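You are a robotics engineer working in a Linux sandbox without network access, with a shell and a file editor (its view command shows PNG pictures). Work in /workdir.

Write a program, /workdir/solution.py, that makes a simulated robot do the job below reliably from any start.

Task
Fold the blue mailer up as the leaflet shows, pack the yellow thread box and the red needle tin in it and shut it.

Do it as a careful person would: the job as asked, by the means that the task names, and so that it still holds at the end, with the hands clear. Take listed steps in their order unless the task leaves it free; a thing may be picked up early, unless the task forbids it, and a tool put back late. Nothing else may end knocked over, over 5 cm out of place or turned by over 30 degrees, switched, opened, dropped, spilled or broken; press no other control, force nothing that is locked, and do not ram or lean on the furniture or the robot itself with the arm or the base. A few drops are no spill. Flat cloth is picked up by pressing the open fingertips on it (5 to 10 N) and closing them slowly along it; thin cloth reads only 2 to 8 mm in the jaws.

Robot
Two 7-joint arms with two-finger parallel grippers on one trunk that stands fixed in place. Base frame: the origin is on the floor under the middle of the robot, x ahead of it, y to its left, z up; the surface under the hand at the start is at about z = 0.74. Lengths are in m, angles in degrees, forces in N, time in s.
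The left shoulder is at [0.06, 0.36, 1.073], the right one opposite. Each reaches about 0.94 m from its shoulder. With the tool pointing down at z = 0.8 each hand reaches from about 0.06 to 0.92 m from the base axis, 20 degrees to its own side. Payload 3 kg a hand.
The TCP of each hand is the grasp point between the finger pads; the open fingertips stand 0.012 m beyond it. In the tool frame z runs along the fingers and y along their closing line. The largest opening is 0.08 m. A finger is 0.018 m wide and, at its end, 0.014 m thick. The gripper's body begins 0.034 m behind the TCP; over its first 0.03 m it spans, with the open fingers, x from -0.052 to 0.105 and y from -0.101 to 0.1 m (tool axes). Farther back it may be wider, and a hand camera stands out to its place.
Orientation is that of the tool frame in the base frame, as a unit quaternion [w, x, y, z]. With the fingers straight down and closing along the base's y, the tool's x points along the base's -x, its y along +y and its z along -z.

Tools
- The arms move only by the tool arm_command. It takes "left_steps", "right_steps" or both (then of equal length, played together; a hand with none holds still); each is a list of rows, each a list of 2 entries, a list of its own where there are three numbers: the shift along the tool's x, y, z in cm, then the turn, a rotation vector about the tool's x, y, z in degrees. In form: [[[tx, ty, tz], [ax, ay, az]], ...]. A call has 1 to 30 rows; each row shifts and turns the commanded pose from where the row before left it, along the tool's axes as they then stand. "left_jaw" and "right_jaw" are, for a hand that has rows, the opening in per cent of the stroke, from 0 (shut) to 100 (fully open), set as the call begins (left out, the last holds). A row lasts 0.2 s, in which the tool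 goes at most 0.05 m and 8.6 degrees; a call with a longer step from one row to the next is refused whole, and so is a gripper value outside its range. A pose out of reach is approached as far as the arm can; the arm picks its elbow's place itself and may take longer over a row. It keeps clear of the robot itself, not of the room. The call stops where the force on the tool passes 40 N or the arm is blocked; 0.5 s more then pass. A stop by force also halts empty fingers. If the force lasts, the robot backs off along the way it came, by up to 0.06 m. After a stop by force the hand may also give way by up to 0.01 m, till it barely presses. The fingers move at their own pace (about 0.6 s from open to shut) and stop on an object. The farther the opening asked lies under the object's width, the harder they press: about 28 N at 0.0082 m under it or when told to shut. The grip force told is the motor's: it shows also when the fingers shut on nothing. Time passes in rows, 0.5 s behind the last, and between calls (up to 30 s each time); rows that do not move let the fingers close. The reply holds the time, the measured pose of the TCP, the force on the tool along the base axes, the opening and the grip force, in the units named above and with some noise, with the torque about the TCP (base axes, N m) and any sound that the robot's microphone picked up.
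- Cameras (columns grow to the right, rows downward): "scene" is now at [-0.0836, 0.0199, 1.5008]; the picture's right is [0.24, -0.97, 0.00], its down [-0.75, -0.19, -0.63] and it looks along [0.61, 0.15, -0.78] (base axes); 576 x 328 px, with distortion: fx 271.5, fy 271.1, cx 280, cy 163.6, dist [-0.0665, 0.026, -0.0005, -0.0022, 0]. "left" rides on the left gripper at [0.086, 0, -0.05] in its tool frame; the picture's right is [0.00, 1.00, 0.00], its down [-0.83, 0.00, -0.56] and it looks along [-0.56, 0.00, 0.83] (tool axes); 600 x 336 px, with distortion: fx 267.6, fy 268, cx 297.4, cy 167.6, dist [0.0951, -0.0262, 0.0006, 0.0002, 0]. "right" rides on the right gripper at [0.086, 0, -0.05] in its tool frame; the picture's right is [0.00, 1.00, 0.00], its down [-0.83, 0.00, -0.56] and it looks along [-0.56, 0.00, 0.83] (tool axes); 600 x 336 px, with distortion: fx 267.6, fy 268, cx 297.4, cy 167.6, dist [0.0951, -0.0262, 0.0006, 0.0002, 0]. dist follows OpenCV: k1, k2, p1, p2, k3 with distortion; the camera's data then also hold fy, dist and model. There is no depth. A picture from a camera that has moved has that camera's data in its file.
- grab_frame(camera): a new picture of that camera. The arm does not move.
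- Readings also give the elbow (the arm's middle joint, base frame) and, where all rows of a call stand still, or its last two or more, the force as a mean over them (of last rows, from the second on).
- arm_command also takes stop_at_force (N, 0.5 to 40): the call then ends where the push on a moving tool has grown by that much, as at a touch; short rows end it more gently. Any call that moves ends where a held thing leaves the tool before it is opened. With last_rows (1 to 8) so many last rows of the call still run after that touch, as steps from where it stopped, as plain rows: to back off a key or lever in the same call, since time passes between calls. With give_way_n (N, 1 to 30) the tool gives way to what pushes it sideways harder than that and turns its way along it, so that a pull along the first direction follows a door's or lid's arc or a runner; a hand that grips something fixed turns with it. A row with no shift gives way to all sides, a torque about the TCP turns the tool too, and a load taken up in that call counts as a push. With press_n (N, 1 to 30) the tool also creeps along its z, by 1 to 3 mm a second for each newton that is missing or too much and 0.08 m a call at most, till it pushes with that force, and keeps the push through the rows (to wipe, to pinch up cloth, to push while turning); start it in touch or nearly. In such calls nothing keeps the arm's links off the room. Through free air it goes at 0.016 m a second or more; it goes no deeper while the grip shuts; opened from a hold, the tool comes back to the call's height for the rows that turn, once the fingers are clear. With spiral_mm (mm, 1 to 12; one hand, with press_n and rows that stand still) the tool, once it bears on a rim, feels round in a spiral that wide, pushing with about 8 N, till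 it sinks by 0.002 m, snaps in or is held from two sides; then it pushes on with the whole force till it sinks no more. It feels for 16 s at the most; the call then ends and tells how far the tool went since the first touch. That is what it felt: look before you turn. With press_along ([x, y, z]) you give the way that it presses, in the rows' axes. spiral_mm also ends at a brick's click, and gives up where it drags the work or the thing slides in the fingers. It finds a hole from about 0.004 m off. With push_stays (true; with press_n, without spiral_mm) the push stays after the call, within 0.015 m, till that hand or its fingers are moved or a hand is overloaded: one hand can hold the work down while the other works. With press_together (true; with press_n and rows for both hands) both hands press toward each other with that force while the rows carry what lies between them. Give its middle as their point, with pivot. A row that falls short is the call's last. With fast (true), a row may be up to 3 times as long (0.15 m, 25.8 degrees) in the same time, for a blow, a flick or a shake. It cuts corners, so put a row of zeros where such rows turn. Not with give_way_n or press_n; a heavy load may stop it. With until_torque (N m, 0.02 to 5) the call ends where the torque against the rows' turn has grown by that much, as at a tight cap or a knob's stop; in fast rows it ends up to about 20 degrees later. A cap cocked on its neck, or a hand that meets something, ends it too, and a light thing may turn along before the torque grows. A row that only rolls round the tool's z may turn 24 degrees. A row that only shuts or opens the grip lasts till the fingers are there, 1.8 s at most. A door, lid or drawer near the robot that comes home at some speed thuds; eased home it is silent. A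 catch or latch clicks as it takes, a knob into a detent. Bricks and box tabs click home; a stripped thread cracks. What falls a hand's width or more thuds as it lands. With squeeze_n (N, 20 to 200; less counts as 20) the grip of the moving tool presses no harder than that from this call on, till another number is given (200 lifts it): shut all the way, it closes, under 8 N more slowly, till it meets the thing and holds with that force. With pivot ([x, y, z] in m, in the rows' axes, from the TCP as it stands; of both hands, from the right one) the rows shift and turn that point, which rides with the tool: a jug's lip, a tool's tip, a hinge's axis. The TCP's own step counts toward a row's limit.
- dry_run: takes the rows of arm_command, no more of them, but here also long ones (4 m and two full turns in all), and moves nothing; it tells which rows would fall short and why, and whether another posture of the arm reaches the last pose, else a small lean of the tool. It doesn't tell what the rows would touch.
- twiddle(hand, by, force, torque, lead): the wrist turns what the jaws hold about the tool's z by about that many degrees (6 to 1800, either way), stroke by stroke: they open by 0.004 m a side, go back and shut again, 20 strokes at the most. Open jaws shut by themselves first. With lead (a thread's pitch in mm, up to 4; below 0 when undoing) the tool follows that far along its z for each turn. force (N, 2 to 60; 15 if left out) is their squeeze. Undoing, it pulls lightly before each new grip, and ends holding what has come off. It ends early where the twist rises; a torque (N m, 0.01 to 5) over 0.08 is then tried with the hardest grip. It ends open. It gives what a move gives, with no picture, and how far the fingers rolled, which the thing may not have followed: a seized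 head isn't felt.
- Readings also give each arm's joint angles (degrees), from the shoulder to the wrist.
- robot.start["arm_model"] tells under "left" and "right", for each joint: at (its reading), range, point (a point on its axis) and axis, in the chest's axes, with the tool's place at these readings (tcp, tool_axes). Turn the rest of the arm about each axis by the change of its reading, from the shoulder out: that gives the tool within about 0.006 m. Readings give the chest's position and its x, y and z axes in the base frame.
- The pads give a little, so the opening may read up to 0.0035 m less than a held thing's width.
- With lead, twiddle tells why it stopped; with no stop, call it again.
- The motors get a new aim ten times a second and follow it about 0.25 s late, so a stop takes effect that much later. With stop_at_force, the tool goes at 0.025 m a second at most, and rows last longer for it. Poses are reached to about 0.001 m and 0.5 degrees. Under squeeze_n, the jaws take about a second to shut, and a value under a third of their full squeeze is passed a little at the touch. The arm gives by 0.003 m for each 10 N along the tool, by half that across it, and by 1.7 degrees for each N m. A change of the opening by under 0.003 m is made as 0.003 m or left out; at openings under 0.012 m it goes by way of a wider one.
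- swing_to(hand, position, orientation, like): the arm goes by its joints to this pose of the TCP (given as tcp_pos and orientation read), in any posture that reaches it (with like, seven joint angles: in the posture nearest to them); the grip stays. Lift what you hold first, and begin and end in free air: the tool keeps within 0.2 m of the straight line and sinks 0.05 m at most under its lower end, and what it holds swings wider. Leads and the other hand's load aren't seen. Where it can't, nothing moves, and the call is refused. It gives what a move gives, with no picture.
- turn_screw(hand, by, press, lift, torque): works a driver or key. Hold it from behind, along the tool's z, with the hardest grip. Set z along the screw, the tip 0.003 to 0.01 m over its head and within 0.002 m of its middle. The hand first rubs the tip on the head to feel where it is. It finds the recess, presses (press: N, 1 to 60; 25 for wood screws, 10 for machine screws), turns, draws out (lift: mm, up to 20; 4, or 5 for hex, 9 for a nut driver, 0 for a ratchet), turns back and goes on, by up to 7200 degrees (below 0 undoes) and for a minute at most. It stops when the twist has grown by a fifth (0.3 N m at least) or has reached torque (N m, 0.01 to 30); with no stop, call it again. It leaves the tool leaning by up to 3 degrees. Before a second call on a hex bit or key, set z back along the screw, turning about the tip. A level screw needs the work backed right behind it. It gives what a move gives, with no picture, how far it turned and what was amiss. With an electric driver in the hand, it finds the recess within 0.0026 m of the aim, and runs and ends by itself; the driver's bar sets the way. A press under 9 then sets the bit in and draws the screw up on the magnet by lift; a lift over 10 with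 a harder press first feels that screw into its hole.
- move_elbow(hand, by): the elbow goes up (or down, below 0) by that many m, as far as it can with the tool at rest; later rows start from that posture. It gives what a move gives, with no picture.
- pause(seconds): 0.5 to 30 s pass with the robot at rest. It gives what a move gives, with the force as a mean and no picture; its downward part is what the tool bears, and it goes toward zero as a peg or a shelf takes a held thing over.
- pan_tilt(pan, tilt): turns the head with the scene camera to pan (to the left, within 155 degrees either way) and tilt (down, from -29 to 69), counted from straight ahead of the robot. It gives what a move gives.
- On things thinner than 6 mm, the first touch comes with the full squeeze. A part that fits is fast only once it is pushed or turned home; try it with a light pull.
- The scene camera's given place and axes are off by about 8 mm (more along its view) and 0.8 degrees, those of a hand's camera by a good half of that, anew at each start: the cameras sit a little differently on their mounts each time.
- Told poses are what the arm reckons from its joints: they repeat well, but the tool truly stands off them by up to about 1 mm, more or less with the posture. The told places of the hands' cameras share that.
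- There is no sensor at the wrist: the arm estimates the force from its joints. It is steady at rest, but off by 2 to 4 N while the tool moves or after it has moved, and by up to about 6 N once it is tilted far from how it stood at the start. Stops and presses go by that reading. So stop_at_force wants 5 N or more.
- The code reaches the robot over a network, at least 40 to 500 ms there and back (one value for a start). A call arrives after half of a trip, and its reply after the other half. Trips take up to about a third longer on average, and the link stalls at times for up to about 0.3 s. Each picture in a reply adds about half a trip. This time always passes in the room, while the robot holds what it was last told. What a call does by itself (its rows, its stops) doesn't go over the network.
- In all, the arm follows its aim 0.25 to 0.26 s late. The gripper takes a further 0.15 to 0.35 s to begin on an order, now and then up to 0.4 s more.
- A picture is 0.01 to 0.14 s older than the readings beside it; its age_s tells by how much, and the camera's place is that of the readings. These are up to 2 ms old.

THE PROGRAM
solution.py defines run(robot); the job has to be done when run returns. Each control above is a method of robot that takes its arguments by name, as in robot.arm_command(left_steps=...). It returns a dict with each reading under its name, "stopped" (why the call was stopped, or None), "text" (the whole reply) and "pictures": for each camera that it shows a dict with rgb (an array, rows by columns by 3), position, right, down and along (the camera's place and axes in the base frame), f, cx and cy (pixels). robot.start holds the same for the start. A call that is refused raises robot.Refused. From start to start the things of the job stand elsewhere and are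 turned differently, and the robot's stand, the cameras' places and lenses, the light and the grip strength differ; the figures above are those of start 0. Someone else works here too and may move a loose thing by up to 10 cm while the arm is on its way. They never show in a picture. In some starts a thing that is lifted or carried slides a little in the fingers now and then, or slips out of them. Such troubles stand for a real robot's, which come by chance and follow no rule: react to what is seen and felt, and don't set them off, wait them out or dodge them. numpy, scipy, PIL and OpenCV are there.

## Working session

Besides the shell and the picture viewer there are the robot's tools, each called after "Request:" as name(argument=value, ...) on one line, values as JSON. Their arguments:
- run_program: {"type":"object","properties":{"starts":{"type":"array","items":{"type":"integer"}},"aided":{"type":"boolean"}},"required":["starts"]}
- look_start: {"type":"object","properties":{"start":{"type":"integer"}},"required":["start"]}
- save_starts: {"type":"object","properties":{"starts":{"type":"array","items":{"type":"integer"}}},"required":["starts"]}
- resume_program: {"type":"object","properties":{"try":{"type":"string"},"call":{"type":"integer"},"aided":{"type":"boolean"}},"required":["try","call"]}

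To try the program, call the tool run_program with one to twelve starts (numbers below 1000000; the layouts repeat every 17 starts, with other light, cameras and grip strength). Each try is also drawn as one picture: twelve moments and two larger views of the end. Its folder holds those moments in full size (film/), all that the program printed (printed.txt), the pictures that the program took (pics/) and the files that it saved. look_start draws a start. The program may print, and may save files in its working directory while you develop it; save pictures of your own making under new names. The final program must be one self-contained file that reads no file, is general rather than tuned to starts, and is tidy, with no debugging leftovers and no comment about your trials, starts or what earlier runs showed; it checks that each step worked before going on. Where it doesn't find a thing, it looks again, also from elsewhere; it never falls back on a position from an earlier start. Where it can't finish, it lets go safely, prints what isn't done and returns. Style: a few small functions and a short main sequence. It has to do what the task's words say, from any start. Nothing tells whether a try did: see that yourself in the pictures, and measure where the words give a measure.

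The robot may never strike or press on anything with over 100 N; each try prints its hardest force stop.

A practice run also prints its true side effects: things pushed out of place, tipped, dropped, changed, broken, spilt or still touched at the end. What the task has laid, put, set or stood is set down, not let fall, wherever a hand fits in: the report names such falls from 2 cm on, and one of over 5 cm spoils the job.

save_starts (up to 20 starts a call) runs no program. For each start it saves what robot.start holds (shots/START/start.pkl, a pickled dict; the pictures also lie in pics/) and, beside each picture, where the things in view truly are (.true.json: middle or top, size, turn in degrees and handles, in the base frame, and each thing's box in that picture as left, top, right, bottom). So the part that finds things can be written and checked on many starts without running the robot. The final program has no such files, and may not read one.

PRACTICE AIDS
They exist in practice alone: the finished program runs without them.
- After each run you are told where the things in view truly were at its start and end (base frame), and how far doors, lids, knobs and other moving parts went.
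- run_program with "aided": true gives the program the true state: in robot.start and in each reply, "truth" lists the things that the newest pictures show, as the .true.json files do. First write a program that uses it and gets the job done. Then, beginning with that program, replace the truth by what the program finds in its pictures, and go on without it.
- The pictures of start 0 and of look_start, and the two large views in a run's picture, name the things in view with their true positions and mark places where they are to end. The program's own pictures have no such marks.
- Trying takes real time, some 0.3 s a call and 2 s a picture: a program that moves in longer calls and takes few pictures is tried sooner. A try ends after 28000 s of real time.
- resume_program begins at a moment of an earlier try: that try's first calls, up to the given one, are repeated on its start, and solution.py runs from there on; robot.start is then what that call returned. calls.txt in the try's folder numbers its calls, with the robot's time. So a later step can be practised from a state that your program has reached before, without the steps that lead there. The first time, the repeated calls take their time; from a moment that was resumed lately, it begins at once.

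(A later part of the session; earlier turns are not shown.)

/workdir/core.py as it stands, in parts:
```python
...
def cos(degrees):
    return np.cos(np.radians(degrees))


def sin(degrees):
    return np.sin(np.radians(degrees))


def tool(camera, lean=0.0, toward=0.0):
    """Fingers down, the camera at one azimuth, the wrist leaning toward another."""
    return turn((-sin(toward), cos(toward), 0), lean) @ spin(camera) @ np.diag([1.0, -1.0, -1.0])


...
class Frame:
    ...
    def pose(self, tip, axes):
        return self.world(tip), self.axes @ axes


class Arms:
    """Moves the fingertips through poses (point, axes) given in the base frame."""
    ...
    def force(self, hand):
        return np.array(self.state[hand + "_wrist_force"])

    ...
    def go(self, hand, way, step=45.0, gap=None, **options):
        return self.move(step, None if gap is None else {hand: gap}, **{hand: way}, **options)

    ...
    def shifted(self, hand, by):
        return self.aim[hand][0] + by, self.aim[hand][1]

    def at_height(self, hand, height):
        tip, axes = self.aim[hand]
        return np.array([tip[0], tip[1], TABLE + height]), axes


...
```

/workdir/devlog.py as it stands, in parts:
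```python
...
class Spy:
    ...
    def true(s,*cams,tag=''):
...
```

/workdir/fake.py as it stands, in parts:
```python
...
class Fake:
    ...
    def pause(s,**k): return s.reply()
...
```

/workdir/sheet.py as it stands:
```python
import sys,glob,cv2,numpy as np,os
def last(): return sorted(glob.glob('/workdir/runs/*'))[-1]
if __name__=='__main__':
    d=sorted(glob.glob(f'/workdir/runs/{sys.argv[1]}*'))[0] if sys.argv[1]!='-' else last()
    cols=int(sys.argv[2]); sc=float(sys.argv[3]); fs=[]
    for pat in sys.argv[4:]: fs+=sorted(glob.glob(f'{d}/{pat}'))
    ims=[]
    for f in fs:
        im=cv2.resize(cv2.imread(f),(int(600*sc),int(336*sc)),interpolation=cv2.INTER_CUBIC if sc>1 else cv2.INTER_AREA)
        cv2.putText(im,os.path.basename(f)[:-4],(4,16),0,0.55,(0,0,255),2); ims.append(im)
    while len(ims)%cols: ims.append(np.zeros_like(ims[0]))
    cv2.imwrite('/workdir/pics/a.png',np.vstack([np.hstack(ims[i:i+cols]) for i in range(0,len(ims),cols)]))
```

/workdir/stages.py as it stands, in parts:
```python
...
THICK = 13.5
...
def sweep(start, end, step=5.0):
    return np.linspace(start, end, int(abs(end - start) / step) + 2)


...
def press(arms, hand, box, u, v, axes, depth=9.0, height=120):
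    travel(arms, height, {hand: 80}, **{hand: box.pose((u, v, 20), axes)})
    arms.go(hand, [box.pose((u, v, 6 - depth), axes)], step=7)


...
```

Request:
resume_program(try="runs/010_start8", call=11, aided=true)

```text
start 8: the program ran to its end; ended at 119 s after 35 calls; force stops 2, the hardest at 40 N; side effects: mend box is still touched; mend box back is still touched; mend box right side is still touched; picture: runs/011_start8/film.png
truly, at the start (base frame, m): blue mailer middle [0.589, -0.159, 0.741], turned 85.0 degrees; yellow thread box middle [0.545, 0.286, 0.754], turned 113.0 degrees; blue mailer inside top [0.585, -0.159, 0.743], turned 85.0 degrees; red needle tin middle [0.626, 0.325, 0.753], turned 120.0 degrees; mailer leaflet middle [0.328, 0.241, 0.873], turned 93.0 degrees; blue mailer front wall middle [0.681, -0.166, 0.741], turned to 0.0 degrees (shut 90.0, open 0.0); blue mailer back wall middle [0.496, -0.152, 0.741], turned to -0.0 degrees (shut 90.0, open 0.0); blue mailer left outer wall middle [0.578, -0.289, 0.741], turned to 0.0 degrees (shut 90.0, open 0.0); blue mailer left front ear middle [0.67, -0.288, 0.741], turned to -0.0 degrees (shut 90.0, open 0.0); blue mailer right outer wall middle [0.599, -0.029, 0.741], turned to 0.0 degrees (shut 90.0, open 0.0); blue mailer left wall top middle [0.576, -0.323, 0.741], turned to 0.0 degrees (shut 90.0, open 0.0); blue mailer left back ear middle [0.488, -0.274, 0.741], turned to 0.0 degrees (shut 90.0, open 0.0); posting tray middle [0.586, 0.305, 0.746], turned 116.0 degrees; blue mailer right front ear middle [0.69, -0.044, 0.741], turned to -0.0 degrees (shut 90.0, open 0.0); blue mailer right back ear middle [0.507, -0.03, 0.741], turned to 0.0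 degrees (shut 90.0, open 0.0); blue mailer right wall top middle [0.602, 0.005, 0.741], turned to 0.0 degrees (shut 90.0, open 0.0)
truly, at the end (base frame, m): blue mailer middle [0.591, -0.161, 0.741], turned 83.0 degrees; yellow thread box middle [0.545, 0.286, 0.754], turned 113.0 degrees; blue mailer inside top [0.587, -0.161, 0.743], turned 83.0 degrees; red needle tin middle [0.626, 0.325, 0.753], turned 120.0 degrees; blue mailer front wall middle [0.661, -0.17, 0.771], turned to 72.6 degrees (shut 90.0, open 0.0); blue mailer right outer wall middle [0.606, -0.032, 0.742], turned to 0.0 degrees (shut 90.0, open 0.0); blue mailer back wall middle [0.498, -0.15, 0.741], turned to 0.0 degrees (shut 90.0, open 0.0); blue mailer right back ear middle [0.515, -0.028, 0.742], turned to 0.0 degrees (shut 90.0, open 0.0); blue mailer left front ear middle [0.646, -0.291, 0.77], turned to -1.2 degrees (shut 90.0, open 0.0); blue mailer right wall top middle [0.611, 0.003, 0.742], turned to 0.0 degrees (shut 90.0, open 0.0); blue mailer right front ear middle [0.678, -0.049, 0.769], turned to -6.1 degrees (shut 90.0, open 0.0); blue mailer right inner wall middle [0.615, 0.037, 0.742], turned to -0.0 degrees (shut 90.0, open 0.0); blue mailer left outer wall middle [0.575, -0.29, 0.742], turned to 0.0 degrees (shut 90.0, open 0.0); blue mailer right lid wing middle [0.42, -0.029, 0.742], turned to 0.0 degrees (shut 90.0, open 0.0); blue mailer lid middle [0.408, -0.139, 0.742], turned to -0.0 degrees (shut 90.0, open 0.0); blue mailer left wall top middle [0.571, -0.325, 0.742], turned to -0.0 degrees (shut 90.0, open 0.0)
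truly, parts that move: blue mailer front wall turns from 90 (shut) to 0 (open) degrees: 0 at the start, 0 to 137.9 on the way, 72.6 at the end; blue mailer back wall turns from 90 (shut) to 0 (open) degrees: -0 at the start, -0 to -0 on the way, 0 at the end; blue mailer left outer wall turns from 90 (shut) to 0 (open) degrees: 0 at the start, 0 to 0 on the way, 0 at the end; blue mailer left front ear turns from 90 (shut) to 0 (open) degrees: -0 at the start, -5.9 to -0 on the way, -1.2 at the end; blue mailer right outer wall turns from 90 (shut) to 0 (open) degrees: 0 at the start, 0 to 0 on the way, 0 at the end; blue mailer left wall top turns from 90 (shut) to 0 (open) degrees: 0 at the start, 0 to 0 on the way, -0 at the end; blue mailer left back ear turns from 90 (shut) to 0 (open) degrees: 0 at the start, 0 to 0 on the way, 0 at the end; blue mailer right front ear turns from 90 (shut) to 0 (open) degrees: -0 at the start, -19.3 to 1.4 on the way, -6.1 at the end
```

```bash
cd /workdir; cat runs/011_start8/log.txt; python3 sheet.py 011 2 1 's001*' 's003*' 's007*' 's021*'; ls runs/011_start8/*.png; grep -n -i "true\|F=" runs/008*/log.txt runs/008*/printed.txt | head -20
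```

```text
  1 TRUE begin [ 592. -159.    1.] dyaw -5 tilt 0 F=114 fe+=-6
  2   30s L -22.5,54.7,6.3 f-6,3,17 g79.8 R 108.2,-45.2,38.2 f3,0,6 g0.0 
  3 TRUE off [0. 0. 1.] dyaw 0 tilt 0 F=60
  5 TRUE 5s later [0. 0. 1.] dyaw 0 tilt 0 F=60
  6   40s L -22.9,54.6,6.3 f-7,3,17 g79.8 R 53.0,-46.1,42.8 f5,-1,2 g0.0 
  7 TRUE pushed [-0.9 -1.1  1. ] dyaw -1 tilt 0 F=118 fe+=-8
  8   44s L -22.8,54.6,6.3 f-6,2,16 g80.0 R 107.7,-45.4,37.4 f1,-0,4 g0.0 
  9 TRUE off [-0.9 -1.1  1. ] dyaw -1 tilt 0 F=59
 10   48s L -22.8,54.3,6.3 f-6,2,16 g80.0 R 52.7,-45.6,42.6 f6,2,2 g0.0 
 11 TRUE pushed [-0.9 -1.1  1. ] dyaw -1 tilt 0 F=118 fe+=-8
 13 TRUE held 2 [-0.9 -1.1  1. ] dyaw -1 tilt 0 F=118 fe+=-8
 14   55s L -22.7,54.3,6.3 f-5,1,16 g80.0 R 107.6,-45.3,37.4 f2,-0,5 g0.0 
 15 TRUE off [-0.8 -2.1  1. ] dyaw -1 tilt 0 F=59
 16   58s L -22.8,54.2,6.3 f-6,2,16 g80.0 R 52.1,-44.9,42.2 f6,1,2 g0.0 
 17 TRUE pushed [-0.8 -2.1  1. ] dyaw -1 tilt 0 F=119 fe+=-3
 19 TRUE held 8 [-0.8 -2.1  1. ] dyaw -2 tilt 0 F=119 fe+=-3
 20   71s L -22.6,54.2,6.3 f-6,1,16 g80.0 R 107.1,-45.6,37.4 f1,-0,5 g0.0 
 21 TRUE off [-0.8 -2.1  1. ] dyaw -1 tilt 0 F=60
 22   75s L -22.5,54.2,6.3 f-5,1,15 g80.0 R 52.7,-44.9,42.2 f5,2,1 g0.0 
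 23 TRUE pushed [-0.8 -2.1  1. ] dyaw -2 tilt 0 F=118 fe+=-3
 25 TRUE held 20 [-0.8 -2.1  1. ] dyaw -2 tilt 0 F=118 fe+=-3
 26  100s L -22.4,54.0,6.2 f-5,1,16 g80.0 R 107.4,-45.6,37.6 f2,-2,5 g0.0 
 27 TRUE off [-0.8 -2.1  1. ] dyaw -2 tilt 0 F=59
 28  104s L -22.4,54.0,6.2 f-5,1,15 g80.0 R 43.3,-44.8,36.0 f5,2,0 g0.0 
 29 TRUE pushed [-0.8 -2.1  1. ] dyaw -2 tilt 0 F=132
 30  109s L -22.4,54.0,6.2 f-5,1,15 g80.0 R 107.5,-45.7,37.4 f0,-1,6 g0.0 
 31 TRUE off [-0.8 -2.1  1. ] dyaw -2 tilt 0 F=59
 32  114s L -22.7,53.9,6.2 f-6,1,15 g79.8 R 38.6,-45.0,32.6 f12,2,9 g0.0 
 33 TRUE pushed [-1.8 -2.2  1. ] dyaw -2 tilt 0 F=138 fe-=-6 fe+=-19
 34  119s L -22.6,54.0,6.2 f-6,1,16 g79.8 R 106.4,-45.5,35.5 f2,2,-0 g0.0 
 35 TRUE off [-0.8 -2.1  1. ] dyaw -2 tilt 0 F=73 fe+=-6
runs/011_start8/film.png
runs/011_start8/s001_scene.png
runs/011_start8/s003_scene.png
runs/011_start8/s005_scene.png
runs/011_start8/s007_scene.png
runs/011_start8/s009_scene.png
runs/011_start8/s011_scene.png
runs/011_start8/s013_scene.png
runs/011_start8/s015_scene.png
runs/011_start8/s017_scene.png
runs/011_start8/s019_scene.png
runs/011_start8/s021_scene.png
runs/011_start8/s023_scene.png
runs/011_start8/s025_scene.png
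runs/011_start8/s027_scene.png
runs/011_start8/s029_scene.png
runs/011_start8/s031_scene.png
runs/011_start8/s033_scene.png
runs/011_start8/s035_scene.png
runs/008_start8/log.txt:6:  6   TRUE [-0.8 -2.1  1. ] 0.0 0 F=32 B=0 Lid=0 fe-=0 fe+=0 be+=0 O-=0 O+=0 T-=-0 T+=-0 I+=-0 W+=0
runs/008_start8/log.txt:8:  8   TRUE [-0.8 -2.1  1. ] 0.0 0 F=66 B=0 Lid=-0 fe-=0 fe+=0 be+=0 O-=0 O+=0 T-=-0 T+=-0 I+=-0 W+=0
runs/008_start8/log.txt:10: 10   TRUE [-0.8 -2.1  1. ] 0.0 0 F=88 B=0 Lid=-0 fe-=0 fe+=0 be+=0 O-=0 O+=0 T-=-0 T+=-0 I+=-0 W+=0
runs/008_start8/log.txt:12: 12   TRUE [-0.8 -2.1  1. ] 0.0 0 F=60 B=0 Lid=-0 fe-=0 fe+=0 be+=0 O-=0 O+=0 T-=-0 T+=-0 I+=-0 W+=0
runs/008_start8/log.txt:14: 14   TRUE [-0.8 -2.1  2. ] -1.0 0 F=114 B=0 Lid=0 fe-=0 fe+=-1 be+=0 O-=0 O+=0 T-=-0 T+=-0 I+=-0 W+=0
runs/008_start8/log.txt:16: 16   TRUE [-0.8 -2.1  1. ] -1.0 0 F=87 B=0 Lid=-0 fe-=0 fe+=-1 be+=0 O-=0 O+=0 T-=-0 T+=-0 I+=-0 W+=0
runs/008_start8/log.txt:18: 18   TRUE [-2.7 -3.3  1. ] -2.0 0 F=128 B=0 fe-=0 fe+=-1 be-=0 be+=0 O-=0 O+=0 T-=-0 T+=0 I+=-0 W+=0
runs/008_start8/log.txt:20: 20   TRUE [-2.7 -3.3  1. ] -2.0 0 F=97 B=0 Lid=0 fe-=0 fe+=1 be+=0 O-=0 O+=0 T-=-0 T+=0 I+=-0 W+=0
runs/008_start8/log.txt:21: 21   TRUE [-2.7 -3.3  1. ] -2.0 0 F=97 B=0 Lid=-0 fe-=0 fe+=1 be+=0 O-=0 O+=0 T-=-0 T+=0 I+=-0 W+=0
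runs/008_start8/log.txt:24: 24   TRUE [-1.7 -3.2  1. ] -1.0 0 F=65 B=0 Lid=-0 fe-=0 fe+=1 be+=0 O-=0 O+=0 T-=-0 T+=0 I+=-0 W+=0
runs/008_start8/log.txt:26: 26   TRUE [-1.7 -3.2  1. ] -1.0 0 F=65 B=0 fe-=0 fe+=1 be-=0 be+=0 O-=0 O+=0 T-=-0 T+=0 I-=-0 I+=-0
runs/008_start8/log.txt:28: 28   TRUE [-1.7 -3.2  1. ] -1.0 0 F=50 B=0 Lid=-0 fe-=0 fe+=1 be+=0 O-=0 O+=0 T-=-0 T+=0 I+=-0 W+=0
runs/008_start8/log.txt:30: 30   TRUE [-1.7 -3.2  1. ] -1.0 0 F=50 B=0 fe-=0 fe+=1 be-=0 be+=0 O-=0 O+=0 T-=-0 T+=0 I-=-0 I+=-0
```

```bash
cd /workdir; cat runs/008_start8/log.txt | cut -c1-170; tail -32 runs/008_start8/solution.py; python3 sheet.py 011 2 1 's001*' 's003*' 's007*' 's035*'
```

```text
  1 over       L [-24.9  54.5 199.6] e[ 0.2 -0.6 -0.3] f[-0.5 -0.5  1.3] g80.0 R [144.4 -44.3 200. ] e[-0.6  0.6 -0. ] f[ 0.6  1.3 -0.9] g0.0
  2 down       L [-24.5  55.2  20.4] e[0.5 0.1 0.4] f[-1.3 -0.7  0.7] g80.0 R [144.6 -44.6  19.8] e[-0.4  0.3 -0.2] f[ 1.  -0.5  0.3] g0.0
  3 down       L [-24.2  55.6   6.2] e[0.8 0.6 9.2] f[-4.8  2.6 19.3] g80.0 R [145.1 -44.5   0.7] e[0.1 0.5 0.7] f[0.9 0.1 1.7] g0.0
  4 in         L [-24.4  55.3   6.2] e[0.6 0.3 9.2] f[-5.5  3.  19.5] g80.0 R [137.4 -46.2   1. ] e[ 2.3 -1.2  1. ] f[ 8.5 -2.  -0.7] g0.0
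  5 arc35      L [-24.7  55.1   6.2] e[0.3 0.1 9.2] f[-5.3  3.3 19.5] g80.0 R [127.4 -47.4  33.8] e[ 2.5 -2.4  0.6] f[ 9.6 -2.9 -1.9] g0.0
  6   TRUE [-0.8 -2.1  1. ] 0.0 0 F=32 B=0 Lid=0 fe-=0 fe+=0 be+=0 O-=0 O+=0 T-=-0 T+=-0 I+=-0 W+=0
  7 arc70      L [-24.7  55.1   6.2] e[0.3 0.1 9.2] f[-5.5  3.1 19.4] g80.0 R [100.2 -47.2  58.2] e[ 3.2 -2.3  4.2] f[ 8.9 -3.7  6. ] g0.0
  8   TRUE [-0.8 -2.1  1. ] 0.0 0 F=66 B=0 Lid=-0 fe-=0 fe+=0 be+=0 O-=0 O+=0 T-=-0 T+=-0 I+=-0 W+=0
  9 push90     L [-24.7  55.1   6.2] e[0.3 0.1 9.2] f[-5.3  3.  19.5] g80.0 R [ 77.6 -45.   47.5] e[ 1.1 -0.   2.5] f[ 5.5 -1.   3.8] g0.0
 10   TRUE [-0.8 -2.1  1. ] 0.0 0 F=88 B=0 Lid=-0 fe-=0 fe+=0 be+=0 O-=0 O+=0 T-=-0 T+=-0 I+=-0 W+=0
 11 off        L [-24.7  55.1   6.2] e[0.3 0.1 9.2] f[-5.4  3.  19.5] g80.0 R [106.9 -45.3  38.3] e[ 1.1 -0.4  3.3] f[ 3.5 -1.2  6.6] g0.0
 12   TRUE [-0.8 -2.1  1. ] 0.0 0 F=60 B=0 Lid=-0 fe-=0 fe+=0 be+=0 O-=0 O+=0 T-=-0 T+=-0 I+=-0 W+=0
 13 push115    L [-24.6  54.5   6.1] e[ 0.4 -0.5  9.1] f[-5.4  2.8 19.2] g79.8 R [ 56.4 -45.5  43.9] e[ 0.9 -0.6 -1.1] f[ 5.8  1.  -2.7] g0.0
 14   TRUE [-0.8 -2.1  2. ] -1.0 0 F=114 B=0 Lid=0 fe-=0 fe+=-1 be+=0 O-=0 O+=0 T-=-0 T+=-0 I+=-0 W+=0
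 15 off        L [-24.5  54.5   6.1] e[ 0.5 -0.5  9.1] f[-5.6  2.7 19.5] g79.8 R [ 85.5 -44.4  35.4] e[-0.4  0.6  0.4] f[0.6 0.6 2.6] g0.0
 16   TRUE [-0.8 -2.1  1. ] -1.0 0 F=87 B=0 Lid=-0 fe-=0 fe+=-1 be+=0 O-=0 O+=0 T-=-0 T+=-0 I+=-0 W+=0
 17 push130    L [-24.9  53.8   6.2] e[ 0.1 -1.1  9.2] f[-5.1  1.8 18.4] g79.8 R [ 43.  -45.2  40. ] e[-0.  -0.2  0. ] f[ 5.8  1.5 -0.5] g0.0
 18   TRUE [-2.7 -3.3  1. ] -2.0 0 F=128 B=0 fe-=0 fe+=-1 be-=0 be+=0 O-=0 O+=0 T-=-0 T+=0 I+=-0 W+=0
 19 off        L [-24.9  53.8   6.2] e[ 0.1 -1.1  9.2] f[-5.4  1.6 19.1] g79.8 R [ 76.  -44.7  30.3] e[-0.5  0.3  0.3] f[0.  0.  0.7] g0.0
 20   TRUE [-2.7 -3.3  1. ] -2.0 0 F=97 B=0 Lid=0 fe-=0 fe+=1 be+=0 O-=0 O+=0 T-=-0 T+=0 I+=-0 W+=0
 21   TRUE [-2.7 -3.3  1. ] -2.0 0 F=97 B=0 Lid=-0 fe-=0 fe+=1 be+=0 O-=0 O+=0 T-=-0 T+=0 I+=-0 W+=0
 22 behind     L [-24.6  53.7   6.2] e[ 0.4 -1.2  9.2] f[-5.3  1.1 18.9] g79.8 R [ 14.8 -44.4  39.4] e[-0.2  0.5 -0.6] f[-0.6  0.1  0.4] g0.0
 23 unfold75   L [-24.5  53.7   6.2] e[ 0.5 -1.2  9.2] f[-5.   1.2 18.7] g79.8 R [ 54.9 -44.6  34.2] e[-1.   0.3 -0.8] f[-1.4  0.3  1.1] g0.0
 24   TRUE [-1.7 -3.2  1. ] -1.0 0 F=65 B=0 Lid=-0 fe-=0 fe+=1 be+=0 O-=0 O+=0 T-=-0 T+=0 I+=-0 W+=0
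 25 off        L [-24.5  53.8   6.2] e[ 0.5 -1.2  9.2] f[-4.3  0.6 18.2] g79.8 R [ 18.9 -44.8  39.3] e[-1.1  0.2 -0.7] f[ 2.7 -1.  -1.6] g0.0
 26   TRUE [-1.7 -3.2  1. ] -1.0 0 F=65 B=0 fe-=0 fe+=1 be-=0 be+=0 O-=0 O+=0 T-=-0 T+=0 I-=-0 I+=-0
 27 unfold55   L [-24.4  53.7   6.2] e[ 0.6 -1.3  9.2] f[-5.2  1.  19.2] g79.8 R [ 70.9 -44.9  34.6] e[-0.1  0.  -0.4] f[-1.1  0.7  0.5] g0.0
 28   TRUE [-1.7 -3.2  1. ] -1.0 0 F=50 B=0 Lid=-0 fe-=0 fe+=1 be+=0 O-=0 O+=0 T-=-0 T+=0 I+=-0 W+=0
 29 off        L [-24.4  53.7   6.2] e[ 0.6 -1.3  9.2] f[-4.2  0.9 18.4] g79.8 R [ 19.2 -45.   39.9] e[-0.8 -0.1 -0.1] f[ 3.   0.1 -0.3] g0.0
 30   TRUE [-1.7 -3.2  1. ] -1.0 0 F=50 B=0 fe-=0 fe+=1 be-=0 be+=0 O-=0 O+=0 T-=-0 T+=0 I-=-0 I+=-0
            r=s.r.grab_frame(camera=c); s.n+=1; p=r['pictures'][c]
            cv2.imwrite(f's{s.n:03d}_{c}.png',p['rgb'][...,::-1])
        s.truth=r.get('truth')
        if s.truth:
            ang={SHORT[t['name'][12:]]:t['now'] for t in s.truth if 'now' in t and t['name'][12:] in SHORT}
            m=[t for t in s.truth if t['name']=='blue mailer']
            pose=(s.F.T@(np.array(m[0]['centre'])-s.O)*1000,round(m[0]['yaw']-90-np.degrees(np.arctan2(s.F[1,0],s.F[0,0])),1),m[0]['tilt']) if m else ''
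            log(f'{s.n:3d}   TRUE',*pose,' '.join(f'{k}={ang[k]:.0f}' for k in SHORT.values() if k in ang))
        return r
def run(robot):
    g=Rig(robot); g.frame(robot.start['truth'])
    RL=ori(-45,22,135)
    RR=ori(90)
    V=-45
    g.move(left=[((-25,55,200),RL)],right=[((145,V,200),RR)],left_jaw=100,right_jaw=0,tag='over')
    g.move(left=[((-25,55,20),RL)],right=[((145,V,20),RR)],tag='down')
    g.move(left=[((-25,55,-3),RL)],right=[((145,V,0),RR)],v=8,tag='down')
    g.move(right=[((135,V,0),RR)],v=4,tag='in')
    r=60
    def arc(a): return ((61.5+r*np.cos(np.radians(a))+13.5+a/50,V,r*np.sin(np.radians(a))-a/30),RR)
    g.move(right=[arc(b) for b in np.linspace(0,35,10)[1:]],tag=f'arc35'); g.shot('scene')
    g.move(right=[arc(b) for b in np.linspace(35,70,10)[1:]],tag=f'arc70'); g.shot('scene')
    def at(a,h=42): return ((61.5+h/np.tan(np.radians(a))+1.5+13.5,V,h),RR)
    for a in (90,115,130):
        h=45 if a<120 else 40
        g.move(right=[at(a,h)],v=8,tag=f'push{a}'); g.shot('scene')
        g.move(right=[at(a-40,h-10)],v=10,tag='off'); g.shot('scene')
    robot.pause(seconds=20); g.shot('scene')
    g.move(right=[((130,V,100),RR),((15,V,100),RR),((15,V,40),RR)],tag='behind')
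    for a in (75,55):
        g.move(right=[((61.5+35/np.tan(np.radians(a))-1.5-13.5,V,35),RR)],v=8,tag=f'unfold{a}'); g.shot('scene')
        g.move(right=[((20,V,40),RR)],v=8,tag=f'off'); g.shot('scene')
```

View /workdir/pics/a.png

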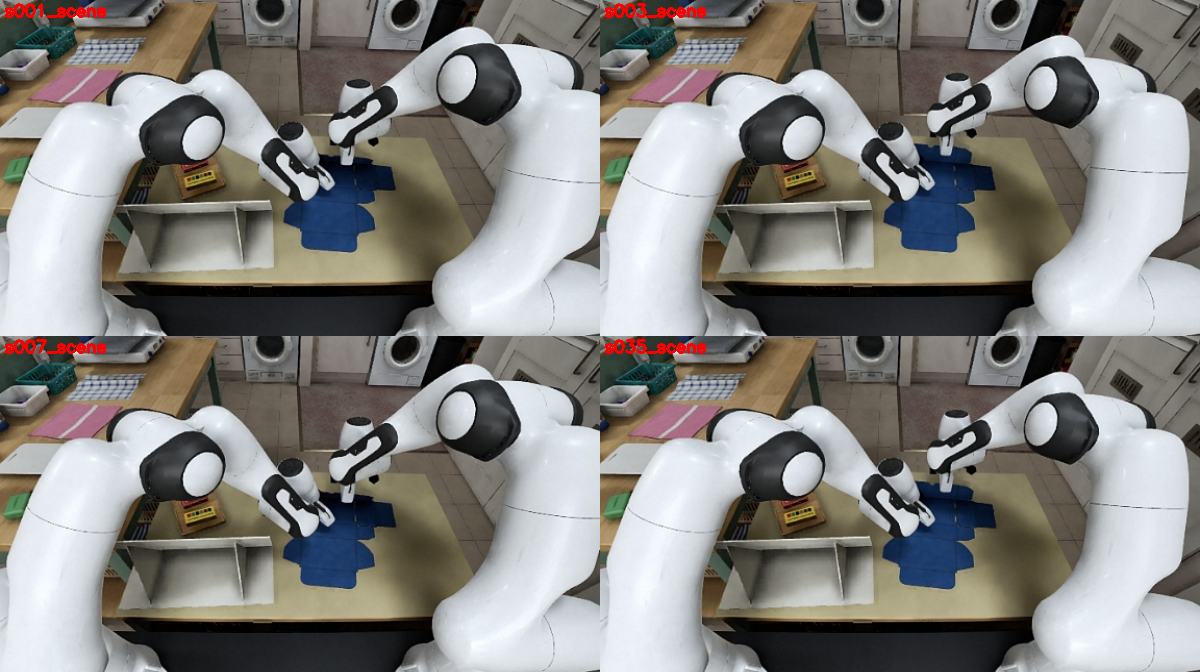

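```bash
cd /workdir
cat > exp.py <<'EOF'

def run(robot):
    robot = Spy(robot); arms = Arms(robot); robot.verbose = False
    box = robot.true('scene', tag='begin'); robot.frame = box
    axes, v = tool(270), -45
    def at(a, r=50): return box.pose((61.5 + r * cos(a) + THICK * min(1, (180 - a) / 30) + 1.5 * sin(a), v, r * sin(a) + 3 * (a > 150)), axes)
    def off():
        arms.go('right', [arms.at_height('right', 90)], step=15); robot.true(tag='off')
    def push(a):
        arms.go('right', [box.pose((135, v, 90), axes), box.pose((135, v, 30), axes)] , step=25)
        arms.go('right', [at(b) for b in sweep(40, a)], step=12); robot.true(tag='pushed')
    off()
    press(arms, "left", box, 0, 205, tool(90, 18, 90), height=110)
    for a in (90, 130, 145, 160, 172, 100):
        push(a); off()
    for u in (45, 60, 75, 90):
        arms.go('right', [box.pose((-20, v, 90), axes), box.pose((-20, v, 35), axes)], step=25)
        arms.go('right', [box.pose((u, v, 35), axes)], step=12); robot.true(tag=f'unfold {u}')
        arms.go('right', [box.pose((0, v, 35), axes)], step=12); robot.true(tag='off')
    arms.go('right', [arms.at_height('right', 90)], step=15)
    push(100); off()
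EOF
cat core.py devlog.py stages.py exp.py > solution.py
```

```text
(no output)
```

Request:
resume_program(try="runs/010_start8", call=11, aided=true)

```text
start 8: the program ran to its end; ended at 120 s after 61 calls; force stops 3, the hardest at 50 N; side effects: mend box right inner is still touched; picture: runs/012_start8/film.png
truly, at the start (base frame, m): blue mailer middle [0.589, -0.159, 0.741], turned 85.0 degrees; yellow thread box middle [0.545, 0.286, 0.754], turned 113.0 degrees; blue mailer inside top [0.585, -0.159, 0.743], turned 85.0 degrees; red needle tin middle [0.626, 0.325, 0.753], turned 120.0 degrees; mailer leaflet middle [0.328, 0.241, 0.873], turned 93.0 degrees; blue mailer front wall middle [0.681, -0.166, 0.741], turned to 0.0 degrees (shut 90.0, open 0.0); blue mailer back wall middle [0.496, -0.152, 0.741], turned to -0.0 degrees (shut 90.0, open 0.0); blue mailer left outer wall middle [0.578, -0.289, 0.741], turned to 0.0 degrees (shut 90.0, open 0.0); blue mailer left front ear middle [0.67, -0.288, 0.741], turned to -0.0 degrees (shut 90.0, open 0.0); blue mailer right outer wall middle [0.599, -0.029, 0.741], turned to 0.0 degrees (shut 90.0, open 0.0); blue mailer left wall top middle [0.576, -0.323, 0.741], turned to 0.0 degrees (shut 90.0, open 0.0); blue mailer left back ear middle [0.488, -0.274, 0.741], turned to 0.0 degrees (shut 90.0, open 0.0); posting tray middle [0.586, 0.305, 0.746], turned 116.0 degrees; blue mailer right front ear middle [0.69, -0.044, 0.741], turned to -0.0 degrees (shut 90.0, open 0.0); blue mailer right back ear middle [0.507, -0.03, 0.741], turned to 0.0 degrees (shut 90.0, open 0.0); blue mailer right wall top middle [0.602, 0.005, 0.741], turned to 0.0 degrees (shut 90.0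, open 0.0)
truly, at the end (base frame, m): blue mailer middle [0.549, -0.162, 0.742], turned 78.0 degrees; yellow thread box middle [0.545, 0.286, 0.754], turned 113.0 degrees; blue mailer inside top [0.545, -0.161, 0.743], turned 78.0 degrees; red needle tin middle [0.626, 0.325, 0.753], turned 120.0 degrees; blue mailer right inner wall middle [0.591, 0.033, 0.741], turned to 0.0 degrees (shut 90.0, open 0.0); blue mailer right wall top middle [0.584, -0.001, 0.742], turned to -0.0 degrees (shut 90.0, open 0.0); blue mailer front wall middle [0.626, -0.178, 0.767], turned to 56.1 degrees (shut 90.0, open 0.0); blue mailer right outer wall middle [0.576, -0.035, 0.742], turned to 0.0 degrees (shut 90.0, open 0.0); blue mailer right front ear middle [0.652, -0.059, 0.766], turned to -1.1 degrees (shut 90.0, open 0.0); blue mailer left front ear middle [0.6, -0.298, 0.767], turned to -0.1 degrees (shut 90.0, open 0.0); blue mailer right back ear middle [0.485, -0.023, 0.742], turned to 0.4 degrees (shut 90.0, open 0.0); blue mailer left outer wall middle [0.521, -0.289, 0.741], turned to -0.0 degrees (shut 90.0, open 0.0); blue mailer left wall top middle [0.514, -0.323, 0.742], turned to 0.1 degrees (shut 90.0, open 0.0); blue mailer right lid wing middle [0.391, -0.015, 0.742], turned to 0.4 degrees (shut 90.0, open 0.0); blue mailer back wall middle [0.458, -0.142, 0.741], turned to -0.0 degrees (shut 90.0, open 0.0); blue mailer left inner wall middle [0.507, -0.356, 0.742], turned to 0.2 degrees (shut 90.0, open 0.0)
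truly, parts that move: blue mailer front wall turns from 90 (shut) to 0 (open) degrees: 0 at the start, 0 to 114.5 on the way, 56.1 at the end; blue mailer back wall turns from 90 (shut) to 0 (open) degrees: -0 at the start, -1 to 0.5 on the way, -0 at the end; blue mailer left outer wall turns from 90 (shut) to 0 (open) degrees: 0 at the start, 0 to 0.3 on the way, -0 at the end; blue mailer left front ear turns from 90 (shut) to 0 (open) degrees: -0 at the start, -0.1 to -0 on the way, -0.1 at the end; blue mailer right outer wall turns from 90 (shut) to 0 (open) degrees: 0 at the start, -0.1 to 0.3 on the way, 0 at the end; blue mailer left wall top turns from 90 (shut) to 0 (open) degrees: 0 at the start, -0.2 to 0.1 on the way, 0.1 at the end; blue mailer left back ear turns from 90 (shut) to 0 (open) degrees: 0 at the start, 0 to 0 on the way, 0 at the end; blue mailer right front ear turns from 90 (shut) to 0 (open) degrees: -0 at the start, -5.8 to -0 on the way, -1.1 at the end
```

```bash
cd /workdir; cat $(ls -d runs/* | tail -1)/log.txt
```

```text
  1 TRUE begin [ 592. -159.    1.] dyaw -5 tilt 0 F=114 fe+=-6
  3 TRUE off [ 0.1 -1.   1. ] dyaw -1 tilt 0 F=58
  8 TRUE pushed [-11.  -1.   2.] dyaw -4 tilt 0 F=79
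 10 TRUE off [-14.9  -1.3   2. ] dyaw -5 tilt 0 F=58
 13 TRUE pushed [-23.1  -0.    1. ] dyaw -7 tilt 0 F=103
 15 TRUE off [-35.3   1.9  20. ] dyaw -9 tilt 7 F=84 T+=3 I+=3
 18 TRUE pushed [-35.2   0.9   2. ] dyaw -9 tilt 0 F=86
 20 TRUE off [-44.2   0.1   2. ] dyaw -11 tilt 0 F=58
 23 TRUE pushed [-44.3   1.1   2. ] dyaw -11 tilt 0 F=79
 25 TRUE off [-44.3   1.1   1. ] dyaw -11 tilt 0 F=58
 28 TRUE pushed [-51.2   0.5   2. ] dyaw -11 tilt 0 F=74
 30 TRUE off [-56.2   0.1   2. ] dyaw -11 tilt 0 F=58
 33 TRUE pushed [-56.2   0.1   2. ] dyaw -11 tilt 0 F=58
 35 TRUE off [-56.2   0.1   2. ] dyaw -11 tilt 0 F=58
 38 TRUE unfold 45 [-29.7  -4.6   2. ] dyaw -7 tilt 0 F=45
 40 TRUE off [-29.7  -4.6   2. ] dyaw -7 tilt 0 F=45
 43 TRUE unfold 60 [-19.5  -6.7   2. ] dyaw -5 tilt 0 F=43
 45 TRUE off [-19.5  -6.7   2. ] dyaw -5 tilt 0 F=44
 48 TRUE unfold 75 [-6.2 -9.6  2. ] dyaw -4 tilt 0 F=42
 50 TRUE off [-6.2 -9.6  2. ] dyaw -4 tilt 0 F=44
 53 TRUE unfold 90 [  7.1 -12.4   2. ] dyaw -2 tilt 0 F=42
 55 TRUE off [  7.1 -12.4   2. ] dyaw -2 tilt 0 F=44
 59 TRUE pushed [-42.6  -6.7   2. ] dyaw -7 tilt 0 F=56
 61 TRUE off [-42.6  -6.7   2. ] dyaw -7 tilt 0 F=56
```

```bash
cd /workdir; sed -n 10,22p runs/012_start8/calls.txt; cat runs/012_start8/printed.txt | head; cat > exp.py <<'EOF'

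def run(robot):
    robot = Spy(robot); arms = Arms(robot)
    box = robot.true('scene', tag='begin'); robot.frame = box
    axes, v = tool(270), -45
    def at(a, r=50): return box.pose((61.5 + r * cos(a) + THICK * min(1, (180 - a) / 60) + 1.5 * sin(a), v, r * sin(a) + 3 * (a > 150)), axes)
    def off():
        arms.go('right', [arms.shifted('right', box.axes @ (20, 0, 30)), box.pose((120, v, 70), axes)], step=15); robot.true(tag='off')
    def push(a):
        arms.go('right', [box.pose((135, v, 70), axes), box.pose((135, v, 40), axes)] , step=25)
        arms.go('right', [at(b) for b in sweep(50, a)], step=12); robot.true(tag='pushed')
    off()
    arms.go('left', [arms.at_height('left', 30)])
    press(arms, "left", box, -100, 45, tool(135, 22, 150), height=30, depth=8)
    for a in (130, 145, 160, 172, 100):
        push(a); off()
EOF
cat core.py devlog.py stages.py exp.py > solution.py
```

```text
10 21.0 s arm_command
11 26.6 s arm_command
12 26.8 s grab_frame
13 28.1 s arm_command
14 28.2 s grab_frame
15 31.6 s arm_command
16 33.3 s arm_command
17 35.4 s arm_command
18 38.6 s arm_command
19 38.7 s grab_frame
20 40.1 s arm_command
21 40.2 s grab_frame
22 42.1 s arm_command
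```

Request:
resume_program(try="runs/010_start8", call=11, aided=true)

```text
start 8: the program ran to its end; ended at 78 s after 31 calls; force stops 1, the hardest at 41 N; side effects: mend box lid is still touched; picture: runs/013_start8/film.png
truly, at the start (base frame, m): blue mailer middle [0.589, -0.159, 0.741], turned 85.0 degrees; yellow thread box middle [0.545, 0.286, 0.754], turned 113.0 degrees; blue mailer inside top [0.585, -0.159, 0.743], turned 85.0 degrees; red needle tin middle [0.626, 0.325, 0.753], turned 120.0 degrees; mailer leaflet middle [0.328, 0.241, 0.873], turned 93.0 degrees; blue mailer front wall middle [0.681, -0.166, 0.741], turned to 0.0 degrees (shut 90.0, open 0.0); blue mailer back wall middle [0.496, -0.152, 0.741], turned to -0.0 degrees (shut 90.0, open 0.0); blue mailer left outer wall middle [0.578, -0.289, 0.741], turned to 0.0 degrees (shut 90.0, open 0.0); blue mailer left front ear middle [0.67, -0.288, 0.741], turned to -0.0 degrees (shut 90.0, open 0.0); blue mailer right outer wall middle [0.599, -0.029, 0.741], turned to 0.0 degrees (shut 90.0, open 0.0); blue mailer left wall top middle [0.576, -0.323, 0.741], turned to 0.0 degrees (shut 90.0, open 0.0); blue mailer left back ear middle [0.488, -0.274, 0.741], turned to 0.0 degrees (shut 90.0, open 0.0); posting tray middle [0.586, 0.305, 0.746], turned 116.0 degrees; blue mailer right front ear middle [0.69, -0.044, 0.741], turned to -0.0 degrees (shut 90.0, open 0.0); blue mailer right back ear middle [0.507, -0.03, 0.741], turned to 0.0 degrees (shut 90.0, open 0.0); blue mailer right wall top middle [0.602, 0.005, 0.741], turned to 0.0 degrees (shut 90.0, open 0.0)
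truly, at the end (base frame, m): blue mailer middle [0.583, -0.168, 0.742], turned 82.0 degrees; yellow thread box middle [0.545, 0.286, 0.754], turned 113.0 degrees; blue mailer inside top [0.579, -0.168, 0.743], turned 82.0 degrees; blue mailer back wall middle [0.49, -0.155, 0.741], turned to -0.0 degrees (shut 90.0, open 0.0); blue mailer right back ear middle [0.509, -0.034, 0.742], turned to 0.5 degrees (shut 90.0, open 0.0); blue mailer front wall middle [0.647, -0.178, 0.773], turned to 83.0 degrees (shut 90.0, open 0.0); blue mailer lid middle [0.4, -0.143, 0.741], turned to 0.0 degrees (shut 90.0, open 0.0); blue mailer left front ear middle [0.632, -0.299, 0.771], turned to -5.1 degrees (shut 90.0, open 0.0); blue mailer right outer wall middle [0.601, -0.04, 0.742], turned to 0.3 degrees (shut 90.0, open 0.0); blue mailer right front ear middle [0.667, -0.057, 0.771], turned to -5.1 degrees (shut 90.0, open 0.0); blue mailer left back ear middle [0.475, -0.277, 0.742], turned to 0.4 degrees (shut 90.0, open 0.0); blue mailer tuck flap middle [0.313, -0.13, 0.742], turned to 0.0 degrees (shut 90.0, open 0.0); blue mailer left lid wing middle [0.383, -0.252, 0.742], turned to 0.2 degrees (shut 90.0, open 0.0); blue mailer left outer wall middle [0.564, -0.297, 0.742], turned to 0.1 degrees (shut 90.0, open 0.0); blue mailer left wall top middle [0.559, -0.332, 0.742], turned to -0.0 degrees (shut 90.0, open 0.0); brush tray middle [0.365, -0.077, 0.576], turned 90.0 degrees
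truly, parts that move: blue mailer front wall turns from 90 (shut) to 0 (open) degrees: 0 at the start, 0 to 144.6 on the way, 83 at the end; blue mailer back wall turns from 90 (shut) to 0 (open) degrees: -0 at the start, -0.1 to 2.3 on the way, -0 at the end; blue mailer left outer wall turns from 90 (shut) to 0 (open) degrees: 0 at the start, 0 to 0.1 on the way, 0.1 at the end; blue mailer left front ear turns from 90 (shut) to 0 (open) degrees: -0 at the start, -17.2 to -0 on the way, -5.1 at the end; blue mailer right outer wall turns from 90 (shut) to 0 (open) degrees: 0 at the start, 0 to 0.3 on the way, 0.3 at the end; blue mailer left wall top turns from 90 (shut) to 0 (open) degrees: 0 at the start, 0 to 0 on the way, -0 at the end; blue mailer left back ear turns from 90 (shut) to 0 (open) degrees: 0 at the start, 0 to 0.4 on the way, 0.4 at the end; blue mailer right front ear turns from 90 (shut) to 0 (open) degrees: -0 at the start, -17.2 to -0 on the way, -5.1 at the end
```

```bash
cd /workdir; cat $(ls -d runs/* | tail -1)/log.txt
```

```text
  1 TRUE begin [ 592. -159.    1.] dyaw -5 tilt 0 F=114 fe+=-6
  2   29s L -22.3,54.6,6.3 f-6,2,17 g80.0 R 118.0,-45.3,67.0 f-1,1,-0 g0.0 
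  3 TRUE off [1.  0.1 1. ] dyaw 0 tilt 0 F=57
  4   30s L -22.7,56.1,20.5 f0,-0,-2 g80.0 
  5   31s L -99.9,44.9,12.1 f-1,0,1 g80.0 
  6   33s L -99.4,44.1,8.1 f-6,10,34 g78.9 
  7   34s L -99.3,44.0,8.0 f-6,10,34 g79.0 R 133.1,-44.8,37.1 f0,0,-0 g0.0 
  8   39s L -99.3,44.0,8.0 f-6,10,34 g79.0 R 42.8,-44.9,37.9 f9,1,1 g0.0 
  9 TRUE pushed [ 1.1 -0.9  4. ] dyaw 0 tilt 2 F=136 B=2
 10   41s L -99.2,43.9,8.0 f-5,9,33 g79.0 R 118.1,-45.5,67.5 f-2,0,-1 g0.0 
 11 TRUE off [ 1.1 -0.9  2. ] dyaw 0 tilt 0 F=69
 12   43s L -99.2,43.9,8.0 f-5,9,33 g79.0 R 133.2,-44.9,37.5 f0,2,1 g0.0 
 13   48s L -100.3,42.9,7.8 f-9,9,34 g79.5 R 37.4,-47.4,32.4 f21,-3,8 g0.0 
 14 TRUE pushed [-0.7 -3.1  4. ] dyaw -1 tilt 2 F=142 B=2 fe-=-8 fe+=-8
 15   50s L -100.3,43.0,7.9 f-9,9,34 g79.6 R 118.2,-45.1,67.2 f-1,-1,-2 g0.0 
 16 TRUE off [-0.7 -3.1  2. ] dyaw -1 tilt 0 F=77
 17   52s L -100.3,42.9,7.9 f-9,9,34 g79.5 R 132.8,-45.1,36.8 f1,-0,2 g0.0 
 18   58s L -102.5,42.3,7.6 f-13,9,34 g80.0 R 31.3,-49.3,27.8 f29,-7,13 g0.0 
 19 TRUE pushed [-4.4 -7.4  1. ] dyaw -2 tilt 0 F=145 fe-=-14 fe+=-14
 20   60s L -102.1,41.9,7.7 f-11,7,33 g80.0 R 118.4,-44.6,66.7 f-1,1,-1 g0.0 
 21 TRUE off [-3.4 -7.3  2. ] dyaw -2 tilt 0 F=81 fe-=-5 fe+=-5
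 22   62s L -102.0,41.9,7.7 f-11,7,33 g80.0 R 133.9,-44.8,36.8 f1,1,1 g0.0 
 23   68s R 31.0,-47.4,29.3 f3,0,6 g0.0 STOP stopped in row 28 (right hand): the force on the tool passed its limit at 41 N (the readings are from after the stop); the commanded pose is now the measured one
 24 TRUE pushed [-8.2 -9.8  2. ] dyaw -3 tilt 0 F=143 fe-=-17 fe+=-17
 25   71s R 119.3,-45.1,68.5 f-1,0,0 g0.0 
 26 TRUE off [-8.2 -9.8  2. ] dyaw -3 tilt 0 F=83 fe-=-5 fe+=-5
 27   72s R 135.2,-45.8,39.0 f1,1,0 g0.0 
 28   76s R 67.1,-45.5,48.0 f5,0,0 g0.0 
 29 TRUE pushed [-8.2 -9.8  2. ] dyaw -3 tilt 0 F=90 fe-=-5 fe+=-5
 30   78s R 119.5,-45.5,68.4 f-1,0,-1 g0.0 
 31 TRUE off [-8.2 -9.8  2. ] dyaw -3 tilt 0 F=83 fe-=-5 fe+=-5
```

```bash
cd /workdir; cat > exp.py <<'EOF'

def run(robot):
    robot = Spy(robot); arms = Arms(robot); robot.verbose = False
    box = robot.true('scene', tag='begin'); robot.frame = box
    axes, v = tool(270), -45
    def at(a, r=50): return box.pose((61.5 + r * cos(a) + THICK * min(1, (180 - a) / 60) + 1.5 * sin(a), v, r * sin(a) + 3 * (a > 150)), axes)
    def off():
        arms.go('right', [arms.shifted('right', box.axes @ (20, 0, 30)), box.pose((120, v, 70), axes)], step=25); robot.true(tag='off')
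    def push(a, hold=0):
        arms.go('right', [box.pose((135, v, 70), axes), box.pose((135, v, 40), axes)] + [at(b) for b in sweep(50, a, 10)], step=20); robot.true(tag=f'pushed {hold} {arms.force("right")}')
        if hold: robot.pause(seconds=hold)
    robot.pause(seconds=20)
    off()
    arms.go('left', [arms.at_height('left', 30)])
    press(arms, "left", box, -55, 55, tool(135, 22, 150), height=30, depth=8)
    for a, hold in ((114, 0), (114, 0), (125, 0), (125, 0), (125, 15), (131, 0), (131, 0), (131, 10), (137, 0), (137, 0), (137, 10), (137, 25)):
        push(a, hold); off()
    robot.pause(seconds=25); robot.true()
EOF
cat core.py devlog.py stages.py exp.py > solution.py
```

```text
(no output)
```

Request:
resume_program(try="runs/010_start8", call=11, aided=true)

```text
start 8: the program ran to its end; ended at 208 s after 61 calls; force stops 0; side effects: mend box back is still touched; picture: runs/014_start8/film.png
truly, at the start (base frame, m): blue mailer middle [0.589, -0.159, 0.741], turned 85.0 degrees; yellow thread box middle [0.545, 0.286, 0.754], turned 113.0 degrees; blue mailer inside top [0.585, -0.159, 0.743], turned 85.0 degrees; red needle tin middle [0.626, 0.325, 0.753], turned 120.0 degrees; mailer leaflet middle [0.328, 0.241, 0.873], turned 93.0 degrees; blue mailer front wall middle [0.681, -0.166, 0.741], turned to 0.0 degrees (shut 90.0, open 0.0); blue mailer back wall middle [0.496, -0.152, 0.741], turned to -0.0 degrees (shut 90.0, open 0.0); blue mailer left outer wall middle [0.578, -0.289, 0.741], turned to 0.0 degrees (shut 90.0, open 0.0); blue mailer left front ear middle [0.67, -0.288, 0.741], turned to -0.0 degrees (shut 90.0, open 0.0); blue mailer right outer wall middle [0.599, -0.029, 0.741],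 turned to 0.0 degrees (shut 90.0, open 0.0); blue mailer left wall top middle [0.576, -0.323, 0.741], turned to 0.0 degrees (shut 90.0, open 0.0); blue mailer left back ear middle [0.488, -0.274, 0.741], turned to 0.0 degrees (shut 90.0, open 0.0); posting tray middle [0.586, 0.305, 0.746], turned 116.0 degrees; blue mailer right front ear middle [0.69, -0.044, 0.741], turned to -0.0 degrees (shut 90.0, open 0.0); blue mailer right back ear middle [0.507, -0.03, 0.741], turned to 0.0 degrees (shut 90.0, open 0.0); blue mailer right wall top middle [0.602, 0.005, 0.741], turned to 0.0 degrees (shut 90.0, open 0.0)
truly, at the end (base frame, m): blue mailer middle [0.591, -0.165, 0.742], turned 83.0 degrees; yellow thread box middle [0.545, 0.286, 0.754], turned 113.0 degrees; blue mailer inside top [0.587, -0.164, 0.743], turned 83.0 degrees; blue mailer back wall middle [0.499, -0.153, 0.741], turned to 0.0 degrees (shut 90.0, open 0.0); blue mailer right back ear middle [0.515, -0.032, 0.742], turned to 0.2 degrees (shut 90.0, open 0.0); blue mailer front wall middle [0.656, -0.173, 0.773], turned to 83.6 degrees (shut 90.0, open 0.0); blue mailer right outer wall middle [0.607, -0.036, 0.742], turned to 0.5 degrees (shut 90.0, open 0.0); blue mailer left front ear middle [0.641, -0.294, 0.772], turned to -0.5 degrees (shut 90.0, open 0.0); blue mailer right lid wing middle [0.421, -0.032, 0.742], turned to 0.1 degrees (shut 90.0, open 0.0); blue mailer lid middle [0.408, -0.142, 0.741], turned to 0.0 degrees (shut 90.0, open 0.0); blue mailer right front ear middle [0.671, -0.052, 0.772], turned to -0.5 degrees (shut 90.0, open 0.0); blue mailer left outer wall middle [0.575, -0.294, 0.742], turned to 0.4 degrees (shut 90.0, open 0.0); blue mailer left back ear middle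 [0.485, -0.275, 0.742], turned to 0.0 degrees (shut 90.0, open 0.0); blue mailer left wall top middle [0.571, -0.329, 0.742], turned to -0.0 degrees (shut 90.0, open 0.0); blue mailer left lid wing middle [0.393, -0.252, 0.742], turned to 0.1 degrees (shut 90.0, open 0.0); blue mailer left inner wall middle [0.567, -0.363, 0.742], turned to -0.0 degrees (shut 90.0, open 0.0)
truly, parts that move: blue mailer front wall turns from 90 (shut) to 0 (open) degrees: 0 at the start, 0 to 140.2 on the way, 83.6 at the end; blue mailer back wall turns from 90 (shut) to 0 (open) degrees: -0 at the start, -0 to 3.2 on the way, 0 at the end; blue mailer left outer wall turns from 90 (shut) to 0 (open) degrees: 0 at the start, 0 to 0.7 on the way, 0.4 at the end; blue mailer left front ear turns from 90 (shut) to 0 (open) degrees: -0 at the start, -8.3 to -0 on the way, -0.5 at the end; blue mailer right outer wall turns from 90 (shut) to 0 (open) degrees: 0 at the start, 0 to 0.7 on the way, 0.5 at the end; blue mailer left wall top turns from 90 (shut) to 0 (open) degrees: 0 at the start, 0 to 0 on the way, -0 at the end; blue mailer left back ear turns from 90 (shut) to 0 (open) degrees: 0 at the start, 0 to 0 on the way, 0 at the end; blue mailer right front ear turns from 90 (shut) to 0 (open) degrees: -0 at the start, -8.3 to -0 on the way, -0.5 at the end
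```

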